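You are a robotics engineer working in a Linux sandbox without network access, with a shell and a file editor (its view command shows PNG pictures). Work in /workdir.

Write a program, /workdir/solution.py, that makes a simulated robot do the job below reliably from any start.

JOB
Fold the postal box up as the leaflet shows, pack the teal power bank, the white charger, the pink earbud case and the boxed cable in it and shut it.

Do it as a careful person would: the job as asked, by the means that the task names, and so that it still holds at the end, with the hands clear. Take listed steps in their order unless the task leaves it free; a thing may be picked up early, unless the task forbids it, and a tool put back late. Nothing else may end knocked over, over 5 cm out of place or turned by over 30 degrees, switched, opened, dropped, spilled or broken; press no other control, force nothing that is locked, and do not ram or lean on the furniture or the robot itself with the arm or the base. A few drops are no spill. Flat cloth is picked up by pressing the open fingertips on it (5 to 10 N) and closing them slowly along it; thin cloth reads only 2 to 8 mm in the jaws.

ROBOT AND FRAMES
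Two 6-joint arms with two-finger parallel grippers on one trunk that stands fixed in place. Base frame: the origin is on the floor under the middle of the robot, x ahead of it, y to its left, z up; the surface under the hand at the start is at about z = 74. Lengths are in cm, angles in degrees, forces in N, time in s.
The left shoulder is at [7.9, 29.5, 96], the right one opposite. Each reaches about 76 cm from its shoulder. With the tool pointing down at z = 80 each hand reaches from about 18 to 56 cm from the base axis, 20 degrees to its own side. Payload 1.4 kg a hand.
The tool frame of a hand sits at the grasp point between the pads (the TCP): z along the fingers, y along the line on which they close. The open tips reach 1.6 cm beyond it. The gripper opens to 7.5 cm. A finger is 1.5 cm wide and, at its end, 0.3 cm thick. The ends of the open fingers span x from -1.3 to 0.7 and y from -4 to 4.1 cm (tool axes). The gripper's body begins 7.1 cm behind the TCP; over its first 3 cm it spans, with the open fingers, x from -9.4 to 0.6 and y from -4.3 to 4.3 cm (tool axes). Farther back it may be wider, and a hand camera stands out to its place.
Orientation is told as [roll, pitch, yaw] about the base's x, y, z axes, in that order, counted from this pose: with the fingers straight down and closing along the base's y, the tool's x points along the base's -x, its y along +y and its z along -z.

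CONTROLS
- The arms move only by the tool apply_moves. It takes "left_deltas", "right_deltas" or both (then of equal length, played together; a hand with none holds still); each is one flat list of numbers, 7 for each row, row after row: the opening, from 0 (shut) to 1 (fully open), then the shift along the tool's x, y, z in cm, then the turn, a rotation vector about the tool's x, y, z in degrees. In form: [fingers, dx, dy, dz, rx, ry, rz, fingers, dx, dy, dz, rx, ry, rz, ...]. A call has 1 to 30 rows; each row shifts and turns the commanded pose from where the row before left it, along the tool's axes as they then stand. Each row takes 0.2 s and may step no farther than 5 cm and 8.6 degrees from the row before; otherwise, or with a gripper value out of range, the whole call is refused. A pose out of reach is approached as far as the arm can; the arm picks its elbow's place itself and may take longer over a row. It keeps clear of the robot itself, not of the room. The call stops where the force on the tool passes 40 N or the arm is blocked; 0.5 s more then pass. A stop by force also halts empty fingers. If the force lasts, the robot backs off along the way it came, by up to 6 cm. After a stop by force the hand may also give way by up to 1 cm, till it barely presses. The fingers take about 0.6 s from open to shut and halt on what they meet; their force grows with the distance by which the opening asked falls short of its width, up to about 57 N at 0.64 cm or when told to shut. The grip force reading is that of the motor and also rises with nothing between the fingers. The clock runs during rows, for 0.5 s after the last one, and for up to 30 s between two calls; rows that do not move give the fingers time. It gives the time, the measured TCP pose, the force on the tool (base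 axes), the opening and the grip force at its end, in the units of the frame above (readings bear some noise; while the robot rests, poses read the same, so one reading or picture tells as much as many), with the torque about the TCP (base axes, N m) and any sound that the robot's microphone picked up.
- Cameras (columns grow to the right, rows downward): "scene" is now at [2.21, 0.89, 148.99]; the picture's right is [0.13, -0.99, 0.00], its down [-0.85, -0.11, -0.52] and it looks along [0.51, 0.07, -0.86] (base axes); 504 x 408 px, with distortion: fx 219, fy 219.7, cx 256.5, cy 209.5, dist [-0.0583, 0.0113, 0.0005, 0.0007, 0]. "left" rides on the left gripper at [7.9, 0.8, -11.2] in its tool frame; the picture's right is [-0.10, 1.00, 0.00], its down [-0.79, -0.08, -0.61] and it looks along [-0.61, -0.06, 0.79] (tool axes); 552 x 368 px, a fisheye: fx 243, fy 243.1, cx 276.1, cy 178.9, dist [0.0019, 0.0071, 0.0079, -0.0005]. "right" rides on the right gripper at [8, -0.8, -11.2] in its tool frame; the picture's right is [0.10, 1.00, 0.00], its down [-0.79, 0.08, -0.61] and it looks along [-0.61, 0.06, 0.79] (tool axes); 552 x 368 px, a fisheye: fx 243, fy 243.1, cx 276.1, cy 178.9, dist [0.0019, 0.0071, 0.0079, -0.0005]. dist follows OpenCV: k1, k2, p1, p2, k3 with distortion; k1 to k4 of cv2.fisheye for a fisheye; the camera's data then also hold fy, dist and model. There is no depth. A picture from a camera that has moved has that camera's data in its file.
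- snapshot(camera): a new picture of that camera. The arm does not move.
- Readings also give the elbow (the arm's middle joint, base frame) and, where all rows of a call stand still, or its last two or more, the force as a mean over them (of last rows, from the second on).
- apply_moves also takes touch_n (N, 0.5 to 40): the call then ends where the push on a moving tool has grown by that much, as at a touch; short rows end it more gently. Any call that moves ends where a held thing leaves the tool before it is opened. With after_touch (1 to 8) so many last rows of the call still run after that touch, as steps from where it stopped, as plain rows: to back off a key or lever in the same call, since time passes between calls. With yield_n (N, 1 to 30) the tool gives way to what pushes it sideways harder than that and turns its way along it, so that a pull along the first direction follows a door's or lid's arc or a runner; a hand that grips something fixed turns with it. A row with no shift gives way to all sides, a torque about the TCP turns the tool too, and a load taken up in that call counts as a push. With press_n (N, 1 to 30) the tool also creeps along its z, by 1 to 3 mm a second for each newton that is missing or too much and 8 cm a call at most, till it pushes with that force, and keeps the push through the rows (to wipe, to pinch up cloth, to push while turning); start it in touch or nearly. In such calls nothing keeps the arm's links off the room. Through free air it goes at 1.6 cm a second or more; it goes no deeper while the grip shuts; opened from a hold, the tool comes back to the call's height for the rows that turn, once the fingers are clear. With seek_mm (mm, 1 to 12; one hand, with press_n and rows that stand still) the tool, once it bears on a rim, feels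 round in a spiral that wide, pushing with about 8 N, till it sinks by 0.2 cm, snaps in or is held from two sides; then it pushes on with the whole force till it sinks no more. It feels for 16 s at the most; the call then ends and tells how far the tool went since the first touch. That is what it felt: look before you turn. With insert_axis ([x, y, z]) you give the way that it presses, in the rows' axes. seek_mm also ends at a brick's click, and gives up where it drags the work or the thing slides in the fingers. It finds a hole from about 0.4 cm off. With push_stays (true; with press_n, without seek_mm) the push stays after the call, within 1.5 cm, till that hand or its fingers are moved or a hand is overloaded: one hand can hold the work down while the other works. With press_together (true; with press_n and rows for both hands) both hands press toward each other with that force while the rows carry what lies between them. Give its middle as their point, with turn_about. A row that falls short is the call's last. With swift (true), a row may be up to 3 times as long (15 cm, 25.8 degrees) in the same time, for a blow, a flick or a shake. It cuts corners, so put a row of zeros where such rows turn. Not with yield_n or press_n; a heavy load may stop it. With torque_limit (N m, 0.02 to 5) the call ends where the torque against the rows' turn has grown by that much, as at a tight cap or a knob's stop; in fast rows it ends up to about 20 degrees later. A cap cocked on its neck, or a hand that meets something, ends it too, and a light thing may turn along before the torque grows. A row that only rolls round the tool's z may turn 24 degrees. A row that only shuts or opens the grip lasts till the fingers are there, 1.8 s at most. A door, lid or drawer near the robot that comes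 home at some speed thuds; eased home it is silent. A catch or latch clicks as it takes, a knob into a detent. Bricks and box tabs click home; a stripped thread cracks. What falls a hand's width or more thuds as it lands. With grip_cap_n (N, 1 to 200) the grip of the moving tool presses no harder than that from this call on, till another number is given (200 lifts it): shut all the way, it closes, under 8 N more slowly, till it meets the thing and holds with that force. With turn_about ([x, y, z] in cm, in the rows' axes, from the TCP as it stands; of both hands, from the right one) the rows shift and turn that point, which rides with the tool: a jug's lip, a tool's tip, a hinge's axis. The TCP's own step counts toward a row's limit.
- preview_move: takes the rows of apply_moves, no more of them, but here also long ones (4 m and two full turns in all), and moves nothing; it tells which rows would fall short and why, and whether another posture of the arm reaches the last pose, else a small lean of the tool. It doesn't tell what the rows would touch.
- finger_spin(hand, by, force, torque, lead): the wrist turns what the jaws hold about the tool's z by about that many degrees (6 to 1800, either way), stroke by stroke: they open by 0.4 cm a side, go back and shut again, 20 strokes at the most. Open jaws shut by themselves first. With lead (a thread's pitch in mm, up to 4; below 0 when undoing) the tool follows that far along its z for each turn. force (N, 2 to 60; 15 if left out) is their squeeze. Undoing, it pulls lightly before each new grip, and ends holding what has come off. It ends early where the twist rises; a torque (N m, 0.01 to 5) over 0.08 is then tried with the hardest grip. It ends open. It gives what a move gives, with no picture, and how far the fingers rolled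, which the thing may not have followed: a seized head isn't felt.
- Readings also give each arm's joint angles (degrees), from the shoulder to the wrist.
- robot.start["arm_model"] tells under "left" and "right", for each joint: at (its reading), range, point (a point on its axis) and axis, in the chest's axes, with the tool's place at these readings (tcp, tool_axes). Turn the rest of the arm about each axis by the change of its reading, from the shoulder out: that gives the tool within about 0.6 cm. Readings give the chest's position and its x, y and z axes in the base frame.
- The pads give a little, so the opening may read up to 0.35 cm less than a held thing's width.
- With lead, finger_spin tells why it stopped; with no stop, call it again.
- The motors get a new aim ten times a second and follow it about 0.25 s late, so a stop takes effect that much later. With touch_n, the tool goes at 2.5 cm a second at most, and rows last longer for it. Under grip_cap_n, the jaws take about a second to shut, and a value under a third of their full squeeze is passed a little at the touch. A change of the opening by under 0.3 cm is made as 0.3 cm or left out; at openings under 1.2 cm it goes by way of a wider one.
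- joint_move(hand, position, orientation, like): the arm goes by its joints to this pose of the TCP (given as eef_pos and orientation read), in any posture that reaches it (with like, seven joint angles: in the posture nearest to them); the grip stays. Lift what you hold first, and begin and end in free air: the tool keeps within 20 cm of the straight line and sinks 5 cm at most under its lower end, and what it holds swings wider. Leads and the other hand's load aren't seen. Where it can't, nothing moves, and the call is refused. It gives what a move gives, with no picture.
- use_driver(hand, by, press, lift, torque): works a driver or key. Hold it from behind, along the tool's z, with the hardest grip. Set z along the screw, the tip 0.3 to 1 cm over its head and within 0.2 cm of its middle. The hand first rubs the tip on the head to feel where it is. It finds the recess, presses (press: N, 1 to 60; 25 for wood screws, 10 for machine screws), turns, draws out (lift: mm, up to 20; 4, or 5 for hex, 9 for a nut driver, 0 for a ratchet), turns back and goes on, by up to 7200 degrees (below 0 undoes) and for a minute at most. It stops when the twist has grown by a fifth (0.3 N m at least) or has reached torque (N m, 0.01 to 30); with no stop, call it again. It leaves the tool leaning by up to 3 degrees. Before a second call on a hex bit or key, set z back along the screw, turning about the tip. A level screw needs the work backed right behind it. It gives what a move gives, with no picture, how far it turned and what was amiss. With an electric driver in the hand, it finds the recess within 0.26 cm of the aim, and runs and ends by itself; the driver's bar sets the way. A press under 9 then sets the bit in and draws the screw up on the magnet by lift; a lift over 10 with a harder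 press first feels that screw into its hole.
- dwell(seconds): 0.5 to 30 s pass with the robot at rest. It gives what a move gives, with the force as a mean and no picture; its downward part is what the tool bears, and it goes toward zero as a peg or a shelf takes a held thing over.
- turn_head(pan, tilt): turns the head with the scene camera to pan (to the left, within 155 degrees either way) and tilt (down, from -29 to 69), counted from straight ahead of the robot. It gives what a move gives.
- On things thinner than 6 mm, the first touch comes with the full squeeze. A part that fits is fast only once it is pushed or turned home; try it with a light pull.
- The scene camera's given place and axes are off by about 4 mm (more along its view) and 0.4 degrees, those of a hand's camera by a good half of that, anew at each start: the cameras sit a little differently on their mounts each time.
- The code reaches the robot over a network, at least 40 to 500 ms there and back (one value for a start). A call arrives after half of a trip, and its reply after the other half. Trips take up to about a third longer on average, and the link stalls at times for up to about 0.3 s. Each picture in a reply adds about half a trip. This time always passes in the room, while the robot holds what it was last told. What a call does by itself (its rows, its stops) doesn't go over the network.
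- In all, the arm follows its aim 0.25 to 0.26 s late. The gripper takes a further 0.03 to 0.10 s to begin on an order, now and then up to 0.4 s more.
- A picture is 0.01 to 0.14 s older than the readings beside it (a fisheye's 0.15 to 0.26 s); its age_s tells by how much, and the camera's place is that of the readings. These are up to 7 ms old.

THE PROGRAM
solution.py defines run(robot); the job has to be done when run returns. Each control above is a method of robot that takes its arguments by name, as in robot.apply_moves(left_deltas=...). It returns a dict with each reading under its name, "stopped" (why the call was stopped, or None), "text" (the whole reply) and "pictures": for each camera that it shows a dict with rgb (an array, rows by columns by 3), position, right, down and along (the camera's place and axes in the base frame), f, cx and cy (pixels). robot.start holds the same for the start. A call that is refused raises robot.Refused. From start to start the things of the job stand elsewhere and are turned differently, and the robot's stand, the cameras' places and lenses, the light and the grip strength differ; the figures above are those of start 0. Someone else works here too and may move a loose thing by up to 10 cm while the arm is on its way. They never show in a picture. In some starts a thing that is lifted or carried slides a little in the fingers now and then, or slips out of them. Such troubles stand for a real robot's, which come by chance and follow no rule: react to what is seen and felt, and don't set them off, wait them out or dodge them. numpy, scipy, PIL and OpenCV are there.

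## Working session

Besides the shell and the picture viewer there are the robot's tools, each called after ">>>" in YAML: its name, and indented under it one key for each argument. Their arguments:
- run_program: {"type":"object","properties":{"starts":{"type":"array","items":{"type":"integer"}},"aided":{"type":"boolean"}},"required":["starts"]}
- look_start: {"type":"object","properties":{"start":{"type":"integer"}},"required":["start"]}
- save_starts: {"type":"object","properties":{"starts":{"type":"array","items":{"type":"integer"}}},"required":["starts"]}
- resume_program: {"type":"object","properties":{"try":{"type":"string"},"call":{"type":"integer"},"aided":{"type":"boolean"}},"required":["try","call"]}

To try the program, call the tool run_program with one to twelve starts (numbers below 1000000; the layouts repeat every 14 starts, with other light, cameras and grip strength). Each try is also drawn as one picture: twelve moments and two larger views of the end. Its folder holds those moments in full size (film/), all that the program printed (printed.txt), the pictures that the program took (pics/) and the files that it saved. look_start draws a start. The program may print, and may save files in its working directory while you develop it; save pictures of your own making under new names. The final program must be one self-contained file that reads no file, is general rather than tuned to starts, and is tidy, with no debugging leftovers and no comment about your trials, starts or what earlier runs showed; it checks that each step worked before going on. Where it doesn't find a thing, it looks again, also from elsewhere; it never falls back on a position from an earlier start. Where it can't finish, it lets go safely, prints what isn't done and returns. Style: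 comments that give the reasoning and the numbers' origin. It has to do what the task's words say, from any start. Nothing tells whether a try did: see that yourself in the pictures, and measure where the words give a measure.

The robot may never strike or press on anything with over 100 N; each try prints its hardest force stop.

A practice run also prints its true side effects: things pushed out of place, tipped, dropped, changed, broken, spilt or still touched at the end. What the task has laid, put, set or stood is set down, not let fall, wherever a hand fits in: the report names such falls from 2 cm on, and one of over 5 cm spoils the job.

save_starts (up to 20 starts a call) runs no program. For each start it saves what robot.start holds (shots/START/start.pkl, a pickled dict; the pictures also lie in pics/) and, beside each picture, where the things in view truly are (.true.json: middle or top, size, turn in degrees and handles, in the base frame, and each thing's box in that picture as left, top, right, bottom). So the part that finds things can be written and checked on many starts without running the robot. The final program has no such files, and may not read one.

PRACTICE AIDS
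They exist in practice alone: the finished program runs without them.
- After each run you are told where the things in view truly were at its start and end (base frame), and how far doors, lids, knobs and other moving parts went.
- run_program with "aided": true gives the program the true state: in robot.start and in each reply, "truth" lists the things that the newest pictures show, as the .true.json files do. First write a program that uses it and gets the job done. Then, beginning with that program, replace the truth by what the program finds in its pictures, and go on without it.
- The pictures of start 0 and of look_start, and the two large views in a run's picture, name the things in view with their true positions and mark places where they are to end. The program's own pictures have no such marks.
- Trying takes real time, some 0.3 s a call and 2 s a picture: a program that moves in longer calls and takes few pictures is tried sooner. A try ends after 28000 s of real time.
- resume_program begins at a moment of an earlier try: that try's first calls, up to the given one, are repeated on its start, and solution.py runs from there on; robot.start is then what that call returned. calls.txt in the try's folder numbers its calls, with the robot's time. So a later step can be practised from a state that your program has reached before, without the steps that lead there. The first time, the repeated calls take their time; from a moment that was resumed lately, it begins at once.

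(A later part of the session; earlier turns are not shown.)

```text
truly, at the end (base frame, cm): postal box middle [34.3, -8.7, 74.1], turned -166.0 degrees; postal box back wall middle [36.5, -17.2, 76.6], turned to 88.0 degrees (shut 90.0, open 0.0); postal box lid middle [34.5, -9.4, 80.0], turned to 84.3 degrees (shut 90.0, open 0.0); postal box right back ear middle [30.1, -18.4, 76.6], turned to 89.4 degrees (shut 90.0, open 0.0); postal box wall top middle [32.3, -0.6, 79.0], turned to 79.7 degrees (shut 90.0, open 0.0); postal box lid flap middle [32.5, -1.4, 79.2], turned to 92.5 degrees (shut 90.0, open 0.0); postal box front wall middle [32.2, -0.3, 76.6], turned to 89.5 degrees (shut 90.0, open 0.0); postal box right side middle [25.4, -10.9, 76.6], turned to 88.8 degrees (shut 90.0, open 0.0); postal box left side middle [43.3, -6.5, 76.6], turned to 89.0 degrees (shut 90.0, open 0.0); postal box right lid wing middle [24.2, -11.7, 80.2], turned to -3.9 degrees (shut 90.0, open 0.0); work tray middle [57.0, 10.1, 74.3], turned 178.0 degrees; box leaflet middle [78.3, -31.0, 87.3], turned -102.0 degrees
truly, parts that move: postal box right side turns from 90 (shut) to 0 (open) degrees: 0 at the start, 0 to 135.1 on the way, 88.8 at the end; postal box right front ear turns from 90 (shut) to 0 (open) degrees: -0 at the start, -1.4 to 117.4 on the way, 89.6 at the end; postal box right back ear turns from 90 (shut) to 0 (open) degrees: 0 at the start, -1.4 to 169.2 on the way, 89.4 at the end; postal box front wall turns from 90 (shut) to 0 (open) degrees: -0 at the start, -2.6 to 90.5 on the way, 89.5 at the end; postal box wall top turns from 90 (shut) to 0 (open) degrees: -0 at the start, -0.3 to 98.6 on the way, 79.7 at the end; postal box back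 wall turns from 90 (shut) to 0 (open) degrees: -0 at the start, -1.5 to 90.6 on the way, 88 at the end; postal box inner wall turns from 90 (shut) to 0 (open) degrees: 0 at the start, 0 to 110 on the way, 99.3 at the end; postal box right lid wing turns from 90 (shut) to 0 (open) degrees: 0 at the start, -13.3 to 1.1 on the way, -3.9 at the end

[ns@7] 2/4 6/10 7/11 7/10 6/10 8/11 9/14 11/14 -1/27 3/28 34/38 68/69 75/76 76/77 
[fs@402] 4/4 14/17 31/32 46/46 71/72 78/78 
[nfe@581] 
[bring@581] p 62/61 
[ffe@613] 
[bring@613] 62/61 
[bring@636] p 
[front@648] clicks 0 56/39,50,61 
[bring@708] p 
[front@720] clicks 0 57/43,52,57 
[bring@757] p 
[front@769] clicks 0 78/90,78,100 Setback: the front wall does not lock

[bring@827] p 
[front@839] clicks 2 89/90,80,99 
[fbe@867] 49/51 88/90 
[nbe@903] 51/51 87/88 
[back@941] STOP travel right hand OOR: row 11 STOP raise_back right hand OOR: row 4  -2,3/0,0? 
[back@961] STOP travel right hand OOR: row 11 STOP raise_back right hand OOR: row 3  -2,2/-0,0? 
[back@981] STOP travel right hand OOR: row 11 STOP raise_back right hand OOR: row 3  -3,3/0,0? Setback: the back wall does not stay up
STOP shift right hand OOR: row 2  
[back@1016] 37,5/36,6 
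[fw@1041] 99/87 
[nw@1056] 117/1 
[tuck@1070] 53/51 
[stock@1087] boxe in 
[stock@1109] pink in 
[stock@1131] whit hook 
[stock@1144] whit in 
[stock@1166] teal hook 
[stock@1178] teal in 
[stock@1201] 
[shut@1204] STOP travel right hand OOR: row 11 ajar 9,118/87,85,92 ajar 9,119/88,85,92 ajar 9,119/88,84,92 Setback: the lid does not stay shut
END 1380 90,88,84,92,-4,87?

start 4: the program ran to its end; ended at 1504 s after 884 calls; force stops 0; side effects: return box lid is still touched; picture: runs/102_start4/film.png
truly, at the start (base frame, cm): postal box middle [44.1, -13.5, 74.1], turned 174.0 degrees; teal power bank middle [61.0, 15.6, 75.7], turned 169.0 degrees; postal box inside top [44.1, -13.7, 74.3], turned 174.0 degrees; white charger middle [53.1, 17.0, 75.7], turned 169.0 degrees; pink earbud case middle [45.9, 18.5, 75.7], turned 169.0 degrees; boxed cable middle [38.0, 20.1, 75.6], turned 169.0 degrees; postal box right side middle [32.6, -12.3, 74.1], turned to 0.0 degrees (shut 90.0, open 0.0); postal box right front ear middle [33.8, -1.1, 74.1], turned to -0.0 degrees (shut 90.0, open 0.0); postal box right back ear middle [31.5, -23.3, 74.1], turned to 0.0 degrees (shut 90.0, open 0.0); postal box front wall middle [45.3, -2.5, 74.1], turned to -0.0 degrees (shut 90.0, open 0.0); postal box wall top middle [45.5, 0.2, 74.1], turned to -0.0 degrees (shut 90.0, open 0.0); work tray middle [49.5, 18.2, 74.3], turned 169.0 degrees; postal box inner wall middle [45.8, 2.9, 74.1], turned to 0.0 degrees (shut 90.0, open 0.0); postal box back wall middle [42.9, -24.6, 74.1], turned to -0.0 degrees (shut 90.0, open 0.0); postal box left side middle [55.6, -14.7, 74.1], turned to 0.0 degrees (shut 90.0, open 0.0); postal box left front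 ear middle [56.8, -3.6, 74.1], turned to -0.0 degrees (shut 90.0, open 0.0)
truly, at the end (base frame, cm): postal box middle [39.6, 2.0, 74.1], turned 175.0 degrees; teal power bank middle [41.9, -0.9, 75.3], turned -89.0 degrees; postal box inside top [39.6, 1.8, 74.3], turned 175.0 degrees; white charger middle [34.1, -1.3, 75.3], turned 174.0 degrees; pink earbud case middle [36.0, 6.2, 75.3], turned -94.0 degrees; boxed cable middle [43.3, 4.9, 75.2], turned -95.0 degrees; postal box back wall middle [38.7, -7.5, 76.4], turned to 69.6 degrees (shut 90.0, open 0.0); postal box lid middle [39.1, -3.2, 85.0], turned to 58.8 degrees (shut 90.0, open 0.0); postal box wall top middle [40.3, 10.3, 79.0], turned to 81.0 degrees (shut 90.0, open 0.0); postal box right back ear middle [32.4, -5.7, 76.6], turned to 90.5 degrees (shut 90.0, open 0.0); postal box left back ear middle [45.8, -5.5, 76.6], turned to 121.7 degrees (shut 90.0, open 0.0); postal box front wall middle [40.3, 10.6, 76.6], turned to 89.5 degrees (shut 90.0, open 0.0); postal box inner wall middle [40.3, 9.9, 76.7], turned to 98.0 degrees (shut 90.0, open 0.0); postal box lid flap middle [39.7, 3.7, 91.7], turned to 44.7 degrees (shut 90.0, open 0.0); postal box left lid wing middle [48.1, -2.4, 84.1], turned to 84.0 degrees (shut 90.0, open 0.0); postal box right lid wing middle [28.6, -2.2, 85.3], turned to -1.2 degrees (shut 90.0, open 0.0)
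truly, parts that move: postal box right side turns from 90 (shut) to 0 (open) degrees: 0 at the start, 0 to 135.4 on the way, 89.5 at the end; postal box right front ear turns from 90 (shut) to 0 (open) degrees: -0 at the start, -2.1 to 116.7 on the way, 89.6 at the end; postal box right back ear turns from 90 (shut) to 0 (open) degrees: 0 at the start, -2.1 to 170.5 on the way, 90.5 at the end; postal box front wall turns from 90 (shut) to 0 (open) degrees: -0 at the start, -0.9 to 90.5 on the way, 89.5 at the end; postal box wall top turns from 90 (shut) to 0 (open) degrees: -0 at the start, -0.3 to 97.9 on the way, 81 at the end; postal box inner wall turns from 90 (shut) to 0 (open) degrees: 0 at the start, 0 to 107.5 on the way, 98 at the end; postal box back wall turns from 90 (shut) to 0 (open) degrees: -0 at the start, -1.4 to 90.6 on the way, 69.6 at the end; postal box left side turns from 90 (shut) to 0 (open) degrees: 0 at the start, 0 to 136.5 on the way, 88.7 at the end

[ns@7] 8/9 21/21 38/41 76/76 79/79 
[fs@152] 5/4 15/13 28/31 36/39 73/75 77/80 
[nfe@324] 
[bring@324] p 63/61 
[ffe@356] 
[bring@356] 63/62 
[bring@378] p 
[front@390] clicks 2 89/90,81,98 
[fbe@430] 50/52 89/90 
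[nbe@466] 52/51 90/91 
[back@502] 39,7/40,6 
[fw@520] 89/86 
[nw@536] 110/0 
[tuck@549] 53/52 
[stock@568] boxe in 
[stock@591] pink in 
[stock@612] whit in 
[stock@636] teal hook 
[stock@648] teal in 
[stock@669] 
[shut@672] Setback: the tuck flap does not go in

[shut@824] <v93 0.71 3.2> Setback: the lid does not come down

[shut@859] <v98 0.68 3.6> Setback: the lid does not come down
END 884 90,70,59,45,-1,84

start 3: the program ran to its end; ended at 956 s after 706 calls; force stops 6, the hardest at 58 N; side effects: return box right side is still touched; picture: runs/102_start3/film.png
truly, at the start (base frame, cm): postal box middle [48.0, -6.6, 74.1], turned -178.0 degrees; teal power bank middle [50.2, 21.2, 75.7], turned 24.0 degrees; postal box inside top [48.0, -6.8, 74.3], turned -178.0 degrees; white charger middle [57.5, 24.5, 75.7], turned 24.0 degrees; pink earbud case middle [64.3, 27.4, 75.7], turned 24.0 degrees; boxed cable middle [71.6, 30.6, 75.6], turned 24.0 degrees; postal box right side middle [36.5, -7.0, 74.1], turned to 0.0 degrees (shut 90.0, open 0.0); postal box right front ear middle [36.1, 4.2, 74.1], turned to -0.0 degrees (shut 90.0, open 0.0); postal box right back ear middle [36.8, -18.0, 74.1], turned to 0.0 degrees (shut 90.0, open 0.0); postal box front wall middle [47.7, 4.4, 74.1], turned to -0.0 degrees (shut 90.0, open 0.0); postal box wall top middle [47.6, 7.2, 74.1], turned to -0.0 degrees (shut 90.0, open 0.0); postal box inner wall middle [47.5, 9.9, 74.1], turned to 0.0 degrees (shut 90.0, open 0.0); postal box back wall middle [48.4, -17.7, 74.1], turned to -0.0 degrees (shut 90.0, open 0.0); postal box right lid wing middle [38.1, -28.9, 74.1], turned to 0.0 degrees (shut 90.0, open 0.0); work tray middle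 [61.2, 25.6, 74.3], turned 24.0 degrees; postal box lid middle [48.7, -28.3, 74.1], turned to 0.0 degrees (shut 90.0, open 0.0)
truly, at the end (base frame, cm): postal box middle [41.1, -13.8, 74.2], turned -180.0 degrees; teal power bank middle [50.2, 21.2, 75.7], turned 24.0 degrees; postal box inside top [41.1, -14.0, 74.3], turned -180.0 degrees; white charger middle [57.5, 24.5, 75.7], turned 24.0 degrees; pink earbud case middle [64.3, 27.4, 75.7], turned 24.0 degrees; boxed cable middle [71.6, 30.6, 75.6], turned 24.0 degrees; postal box right side middle [31.9, -13.9, 76.6], turned to 89.0 degrees (shut 90.0, open 0.0); postal box right back ear middle [31.9, -24.9, 76.6], turned to -0.6 degrees (shut 90.0, open 0.0); postal box wall top middle [41.0, -0.1, 74.8], turned to 34.5 degrees (shut 90.0, open 0.0); postal box right front ear middle [34.7, -5.1, 76.6], turned to 80.7 degrees (shut 90.0, open 0.0); postal box inner wall middle [41.0, -2.0, 76.0], turned to 116.9 degrees (shut 90.0, open 0.0); postal box back wall middle [41.1, -24.9, 74.2], turned to -0.3 degrees (shut 90.0, open 0.0); postal box front wall middle [41.0, -2.8, 74.4], turned to 5.3 degrees (shut 90.0, open 0.0); postal box left front ear middle [49.9, -4.5, 77.8], turned to 71.3 degrees (shut 90.0, open 0.0); postal box right lid wing middle [30.6, -35.8, 74.2], turned to 1.3 degrees (shut 90.0, open 0.0); postal box left side middle [51.9, -13.8, 75.9], turned to 45.6 degrees (shut 90.0, open 0.0)
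truly, parts that move: postal box right side turns from 90 (shut) to 0 (open) degrees: 0 at the start, 0 to 136.8 on the way, 89 at the end; postal box right front ear turns from 90 (shut) to 0 (open) degrees: -0 at the start, -4.7 to 117.6 on the way, 80.7 at the end; postal box right back ear turns from 90 (shut) to 0 (open) degrees: 0 at the start, -4.7 to 0.2 on the way, -0.6 at the end; postal box front wall turns from 90 (shut) to 0 (open) degrees: -0 at the start, -2.5 to 91.5 on the way, 5.3 at the end; postal box wall top turns from 90 (shut) to 0 (open) degrees: -0 at the start, -23.6 to 102.2 on the way, 34.5 at the end; postal box inner wall turns from 90 (shut) to 0 (open) degrees: 0 at the start, -0.8 to 134.6 on the way, 116.9 at the end; postal box back wall turns from 90 (shut) to 0 (open) degrees: -0 at the start, -1.5 to 2.5 on the way, -0.3 at the end; postal box right lid wing turns from 90 (shut) to 0 (open) degrees: 0 at the start, 0 to 4.6 on the way, 1.3 at the end

[ns@7] 7/10 14/15 29/29 34/38 68/70 75/77 78/80 
[fs@201] 7/6 12/13 28/28 37/38 75/74 76/76 
[nfe@370] 
[bring@370] p 63/61 
[ffe@401] 
[bring@401] 62/61 
[bring@424] p 
[front@436] STOP roll_front w 1 (left hand): force 42 N  STOP seat_tabs w 6 (left hand): force 43 N  STOP seat_tabs w 6 (left hand): force 49 N  STOP seat_tabs  16 (left hand): force 43 N  STOP seat_tabs w 3 (left hand): force 58 N  clicks 0 75/44,57,2 
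[bring@481] 
[front@484] <v41 0.57 0.5> clicks 0 33/36,23,50 
[bring@519] 
[front@522] clicks 0 44/34,10,61 Setback: the front wall does not lock

[bring@575] STOP take_side  3 (right hand): force 45 N  p p 
[front@598] clicks 0 -8/4,34,123 
[bring@649] 
[front@652] Setback: the front wall has stayed down

[bring@683] 
[front@686] Setback: the front wall has stayed down
END 706 5,-0,0?,0?,1,0?
```

```bash
cd /workdir; wc -l src/*.py; ls runs | tail -30; cat tmp/e.py
```

```text
   104 src/a_geom.py
   466 src/b_see.py
   186 src/c_move.py
   217 src/d_crease.py
   259 src/k_job.py
   335 src/m_fold.py
   160 src/p_pack.py
    70 src/t_run.py
   152 src/y_dev.py
  1949 total
093_start9
094_start9
095_start9
096_start9
097_start9
098_start9
099_start9
100_start9
101_start0
101_start1
101_start10
101_start11
101_start12
101_start2
101_start3
101_start4
101_start5
101_start6
101_start7
101_start8
102_start1
102_start10
102_start11
102_start13
102_start3
102_start4
102_start6
102_start7
102_start8
102_start9
OPTIONS = dict(loud=False, steps=False, maxstops=10, maxcalls=1500, lids=True, maxsetbacks=2)
```

```bash
cd /workdir; cat src/k_job.py
```

```text
# ---------------------------------------------------------------- the job

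class Job:
    def __init__(self, robot):
        self.arms, self.blank, self.edge, self.tray = Arms(robot), None, None, None
        # while the left hand has the box: how it took it, its pose in the box's frame, and where it has put the box
        self.taken, self.grip, self.held = None, None, None
        self.robot = robot  #D

    # ------------------------------------------------------------ looking

    def survey(self):
        """With the hands out of the way, find the blank, the table's edge and the tray. The scene
        camera, good to 0.4 degrees and 0.6 cm, then tells the right hand how far off it reads."""
        self.park('left', 'right')
        view = self.arms.view('scene')
        guess = self.blank or Blank(43, -13, 0)     # the middle of the arms' reach; the search covers the table
        fit = Fit(view, guess, {**self.doubts(8), 'place': 6, 'yaw': 12, 'skew': 0, 'slip': 0})
        seen('scene', view, fit, guess, {})  #D
        if fit.share < 0.5:
            raise Trouble('the box is not to be seen')
        self.blank, self.tray = fit.blank, tray_outline(view)
        self.edge = self.edge or table_edge(view, self.blank)
        self.hover('far side', inward=8)
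        self.look('right', {'place': 0.6, 'yaw': 0.5, 'skew': 1.5 if self.arms.lessons['right'] else 4})

    def doubts(self, creases=2):
        """How far the blank may have changed unseen since the last look."""
        bent = self.blank.bent if self.blank else {}
        doubt = {name: creases for name in bent if bent[name] > 12}
        if 'back wall' in doubt:
            doubt.update({'back wall': creases + 3, 'lid': creases + 1})    # these sag and swing
        return {**doubt, 'place': 0.8, 'yaw': 2, 'tilt': 2} if self.held else doubt

    def look(self, hand, doubt=None):
        """Place the blank afresh, as a hand's own camera sees it."""
        self.arms.recall(hand)
        view, at = self.arms.view(hand), self.held or self.blank
        guess = Blank(at.x, at.y, at.yaw, self.blank.bent, at.tilt)
        fit = Fit(view, guess, {**self.doubts(), **(doubt or {})})
        seen(hand, view, fit, guess, {**self.doubts(), **(doubt or {})})  #D
        if fit.share < 0.5:
            raise Trouble('the box does not look as it should')
        self.blank = fit.blank
        self.arms.learn(hand, view)
        return view

    def align(self, doubt=None):
        """Correct the left hand's pose by the blank as the right hand has placed it."""
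        self.look('left', {'place': 0, 'yaw': 0, 'slip': 1, 'skew': 2 if self.arms.lessons['left'] else 4, **(doubt or {})})

    def hover(self, name, inward):
        """Bring the right hand over the card inside of a side wall."""
        out, (crease, side) = np.array([*PANELS[name][2], 0.]), SIDES[name]
        R = self.blank.axes() @ straddle(out, side, 0)
        spot = self.blank.world(np.array([*crease, 2]) - out * inward)
        self.arms.travel('right', *self.arms.raised('right', spot, R, self.clearance()), SPAN, self.clearance())

    def inspect(self, name, doubt=3):
        """Measure a side wall's angle. From inside, a wall at about 30 degrees moves along the
        line of sight, so a low one gets a second look from above its edge."""
        self.hover(name, 6)
        self.look('right', {name: doubt})
        if doubt > 7 and self.blank.bent[name] < 58:
            self.hover(name, -2.5)
            self.look('right', {name: 11})

    def clearance(self):
        """The height over the table at which fingertips pass over all of the card."""
        return max(7., self.blank.rims()[0][:, 2].max() - TABLE + 2) if self.blank else 7.

    def park(self, *hands):
        """Put hands aside, where they hide nothing and the lid can't meet them."""
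        for hand in hands:
            self.arms.travel(hand, np.array([24., 1.4 * SHOULDER[hand][1], 96.]), DOWN, SPAN, self.clearance())

    def spot(self, x, y, yaw):
        """The place nearest to a wanted one where the box's floor is on the table and the
        card keeps 2 cm from the tray."""
        blank = Blank(max(x, self.edge + 7), y, yaw, self.blank.bent)
        while distance.cdist(blank.rims()[0][:, :2], self.tray).min() < 2:
            blank = Blank(blank.x, blank.y - 0.5, yaw, blank.bent)
        return blank.x, blank.y

    # ------------------------------------------------------------ the side walls

    def stroke(self, name, hand='right'):
        """Bend one flap further, with one hand."""
        out, (crease, side), length, peak = np.array([*PANELS[name][2], 0.]), SIDES[name], WALL, SIDE_PEAK
        angle = start = max(self.blank.bent[name], 0.)
        height, reach = length * sin(start), corner(length, start, 0, 0)[0]
        # close to the crease the span from the inner finger to the edge hardly changes
        inset = 1.0 if height < 0.7 else min(7.0 - reach, length + 0.9)
        opening = min(SPAN, inset + reach + 0.6 + start / 60)
        roll = -np.degrees(CARD / opening) if start < 50 else 2.
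        foot = Foothold(self.arms, hand, self.blank, [*crease, 0] - out * inset, out, side, opening, roll)
        foot.borne, back = 0.5 if start < 50 else 1., []
        NOTE[:] = [f'{name} from {start:.1f} d{inset:.1f}']; DEV['flap'] = name  #D
        try:
            foot.land(17, height + 1.5)
            if start < 25:
                foot.level()
            if start < 50:
                angle, inset = lift_flap(foot, length, start, inset)
            if angle - foot.roll > 44 and foot.roll < 20:
                angle, back = fold_over(foot, length, angle, inset, peak)
        except Trouble:
            pass        # the next look tells what came of it
        foot.leave(back, length + 1)
        self.blank.bent[name] = max(start, springs_back_to(angle))
        log(*NOTE, f'peak {angle:.0f}')  #D

    def drag(self, x, y, hand='right'):
        """Slide the blank: the fingertips hold on card better than card does on the table."""
        by = np.array([x - self.blank.x, y - self.blank.y, 0])
        foot = Foothold(self.arms, hand, self.blank, (-2, -4), X, -1, 3.)
        foot.borne = 0.5
        NOTE[:] = ['drag']; DEV['flap'] = 'floor'  #D
        foot.land(10, 7)
        foot.blank = self.blank = Blank(x, y, self.blank.yaw, self.blank.bent)
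        p, R, opening = foot.pose(-foot.depth, 10)
        self.arms.move({hand: [(p + unit(by), R, opening)]}, step=1.5)
        # the soft arm trails by some 2 cm
        self.arms.shift(hand, 1.3 * (foot.pose()[0] - self.arms.true(hand)[0]) * [1, 1, 0], step=1.)
        self.arms.move({hand: [(p, R, opening)]})
        foot.rise(7)
        log(*NOTE, by.round(1))  #D

    def take_side(self, wall='near side', lean=0., v=-2.):
        """Pinch a raised side wall with the right hand, which leans toward the lid by `lean`.
        Gives the hand's pose as a function of the blank's place and the wall's angle."""
        rest, (crease, side), out = self.blank.bent[wall], SIDES[wall], np.array([*PANELS[wall][2], 0.])

        def grip(blank, rise=0., opening=0., angle=rest):
            # where the hand can't lean as far as the wall, the jaws bend it upright
            R = blank.axes() @ straddle(out, side, max(angle - 90, -8 if wall == 'far side' else -20), lean * out[0])
            return blank.world([crease[0], v, rise] + 3.6 * (out * cos(angle) + Z * sin(angle))), R, opening

        self.arms.travel('right', *grip(self.blank, 3.5, 3.5), clear=6.5)
        self.arms.move({'right': [grip(self.blank, 0, 3.5)]}, step=1.5)
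        self.arms.move({'right': [grip(self.blank)]}, still=3)
        return grip

    def release_side(self, grip):
        self.arms.move({'right': [grip(self.blank, 0, 3.5)]}, still=2)
        self.arms.move({'right': [grip(self.blank, 4.5, 3.5)]}, step=2.5)

    def place(self, x, y, yaw):
        """Move and turn the blank by its near side wall."""
        grip, start = self.take_side(), self.blank
        self.blank = Blank(x, y, yaw, start.bent)
        self.arms.move({'right': [grip(start, 0.3), grip(self.blank, 0.3), grip(self.blank)]}, step=1.5, angle=3)
        self.release_side(grip)

    def hold(self, hand, spot, roll, push=20):
        """Press the card on the table with shut fingers that lean toward the lid by `roll`."""
        NOTE[:] = ['hold']; DEV['flap'] = 'floor'  #D
        foot = Foothold(self.arms, hand, self.blank, spot, Y, 1, 0., roll)
        foot.land(push, 7)
        return foot

    def crease(self, name):
        """Bend a side wall stroke by stroke. It stays at 82 degrees at best."""
        stage(self, name)  #D
        self.inspect(name)
        # the far side must be within reach; the near one needs the table under it
        x = max(39, self.edge + 14.5) if name == 'near side' else 39
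        for _ in range(14):
            before, place = self.blank.bent[name], self.spot(x, -15, self.blank.yaw)
            if before >= 79:
                return
            if np.hypot(place[0] - self.blank.x, place[1] - self.blank.y) > (2.5 if before < 35 else 5):
                self.drag(*place)
                self.inspect(name)
            self.stroke(name)
            self.inspect(name, 22)
            brief(f'{self.blank.bent[name]:.0f}/{tell(name)}')  #D
            if min(before, self.blank.bent[name]) > 70:
                return
        raise Trouble(f'the {name} does not stay bent')

    # ------------------------------------------------------------ small flaps

    def on_flap(self, name, angle, wide, lean, opening=0., back=0., across=0., above=0., others=None, pull=0.):
        """The right hand with its jaws on the faces of a flap that is bent by `angle`. It may be
        drawn `back`, moved `across` toward the crease, or held `above` the flap's inner face."""
        point, along = (np.array([*part, 0.]) for part in PINCHES[name][:2])
        out, blank = np.array([*PANELS[name][2], 0.]), self.blank
        F, t = Blank(blank.x, blank.y, blank.yaw, {**blank.bent, **(others or {}), name: angle}, blank.tilt).frames()[name]
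        z, x = cos(lean) * along - sin(lean) * out, -wide * (cos(lean) * out + sin(lean) * along)
        return F @ (point + (CARD / 2 + above) * Z - across * out - (TIP + back) * z - pull * Y) + t, F @ np.c_[x, np.cross(z, x), z], opening

    def twist(self, name, most, steady=None):
        """Pinch a flap and turn it about its crease by `most` degrees, or as far as the wrist goes.
        `steady` names angles to which other creases are taken meanwhile."""
        def turned(angle, way, opening=0., back=0.):
            # a leaning side wall is drawn upright as the jaws close, which is easier on the wrist
            share = 1 if 'ear' in name else np.clip((angle - start) / 40, 0, 1)
            others = {n: share * a + (1 - share) * self.blank.bent[n] for n, a in (steady or {}).items()}
            # the lid would buckle at its two hinges if it weren't kept taut
            return self.on_flap(name, angle, *way, opening, back, others=others, pull=0.8 * share * ('wing' in name))

        def range_of(way):
            angles = np.linspace(start, most, 14)
            room = np.minimum.accumulate([self.arms.room('right', *turned(start, way, back=4))]
                                         + [self.arms.room('right', *turned(a, way)) for a in angles])[1:]
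            return max(zip(angles + np.minimum(room, 12) / 3 - 1000 * (room < 4), angles)) + (way,)

        start = self.blank.bent[name]
        score, peak, way = max(map(range_of, PINCHES[name][3]))
        log(name, f'{start:.0f} to {peak:.0f}', way, round(score - peak))  #D
        if DEV.get('dry'): return round(peak), way, round(3 * (score - peak))  #D
        if score < start + 20:
            raise Trouble(f'the {name} is out of reach')
        self.arms.travel('right', *turned(start, way, SPAN, 4), self.clearance())
        self.look('right', {name: 3})
        start, wide = self.blank.bent[name], 4.5 if 'ear' in name else 5.5
        lag = self.arms.settle('right', *turned(start, way, wide, 3))
        p, R, _ = turned(start, way)
        self.arms.move({'right': [(p + lag, R, wide)]}, step=1.5)
        self.arms.move({'right': [(p + lag, R, 0)]}, still=3)
        self.arms.move({'right': [(p + lag, R, 0) for a in np.arange(peak, start, -8)[::-1] for p, R, _ in [turned(a, way)]]}, still=3)
        if DEV.get('peaks'): peek(self); log('  peak', tell(name, PANELS[name][0], 'back wall'), self.arms.get('right', 'ft_force').round(), self.arms.get('right', 'gripper_width'))  #D
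        rest = self.blank.bent[name] = max(start, springs_back_to(peak))
        back = [turned(a, way) for a in np.arange(peak, rest + 20, -8)] + [self.on_flap(name, rest, *way)]
        self.arms.move({'right': [(p + lag, R, 0) for p, R, _ in back]})
        self.arms.shift('right', 0, 4, still=2)
        away = [self.on_flap(name, rest, *way, opening, 4, others=steady if 'ear' in name else None) for opening in (4, SPAN)]
        self.arms.move({'right': away}, step=2.5)
        if 'wing' in name:
            # from where the hand is, the wing lines up with the box's side and can't be made out
            self.arms.shift('right', self.blank.axes() @ X * -6 * PANELS[name][2][0], step=2.5)
        self.look('right', {name: 20, **{other: 6 for other in steady or {}}})

    def hem(self, name, gap):
        """Fold a standing flap back on its neighbour. One finger slides along behind that panel
        while the other pushes the flap over; then the jaws close on both, down to `gap`."""
        point, _, length, grips = PINCHES[name]
        radius = (np.array(point) - PANELS[name][1]) @ PANELS[name][2]

        def at(way, beyond, opening, back=0.):
            return self.on_flap(name, 0, *way, opening, back, radius - beyond, opening / 2 - 0.7 * min(1, opening / 2))

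        wide = 0.55 * length + 0.7
        steps = [(0.6 * length + 1, wide, 4), (0.6 * length + 1, wide), (-0.3 * length, wide), (-0.6 * length, 0.75 * wide),
                 (-0.6 * length, gap), (-0.6 * length, SPAN), (-0.6 * length, SPAN, 5)]
        room, way = max((5 * min(9, *(self.arms.room('right', *at(way, *step)) for step in steps)) + 3 * way[0] - abs(way[1]) / 10, way) for way in grips)
        log('hem', name, way, round(room))  #D
        if DEV.get('dry'): return way, round(min(self.arms.room('right', *at(way, *step)) for step in steps))  #D
        self.arms.travel('right', *at(way, *steps[0])[:2], SPAN, self.clearance())
        self.look('right', {name: 4})
        lag = self.arms.settle('right', *at(way, *steps[0]))
        for step in steps[1:]:
            p, R, opening = at(way, *step)
            self.arms.move({'right': [(p + lag, R, opening)]}, step=1.2, still=2 * (step[1] in (gap, SPAN)))
            if DEV.get('peaks'): peek(self); log('  ', np.round(step, 1), tell(name, PANELS[name][0], 'back wall'), self.arms.get('right', 'ft_force').round(), self.arms.get('right', 'gripper_width'))  #D
        self.blank.bent[name] = 88.
        self.look('right', {name: 15})
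```

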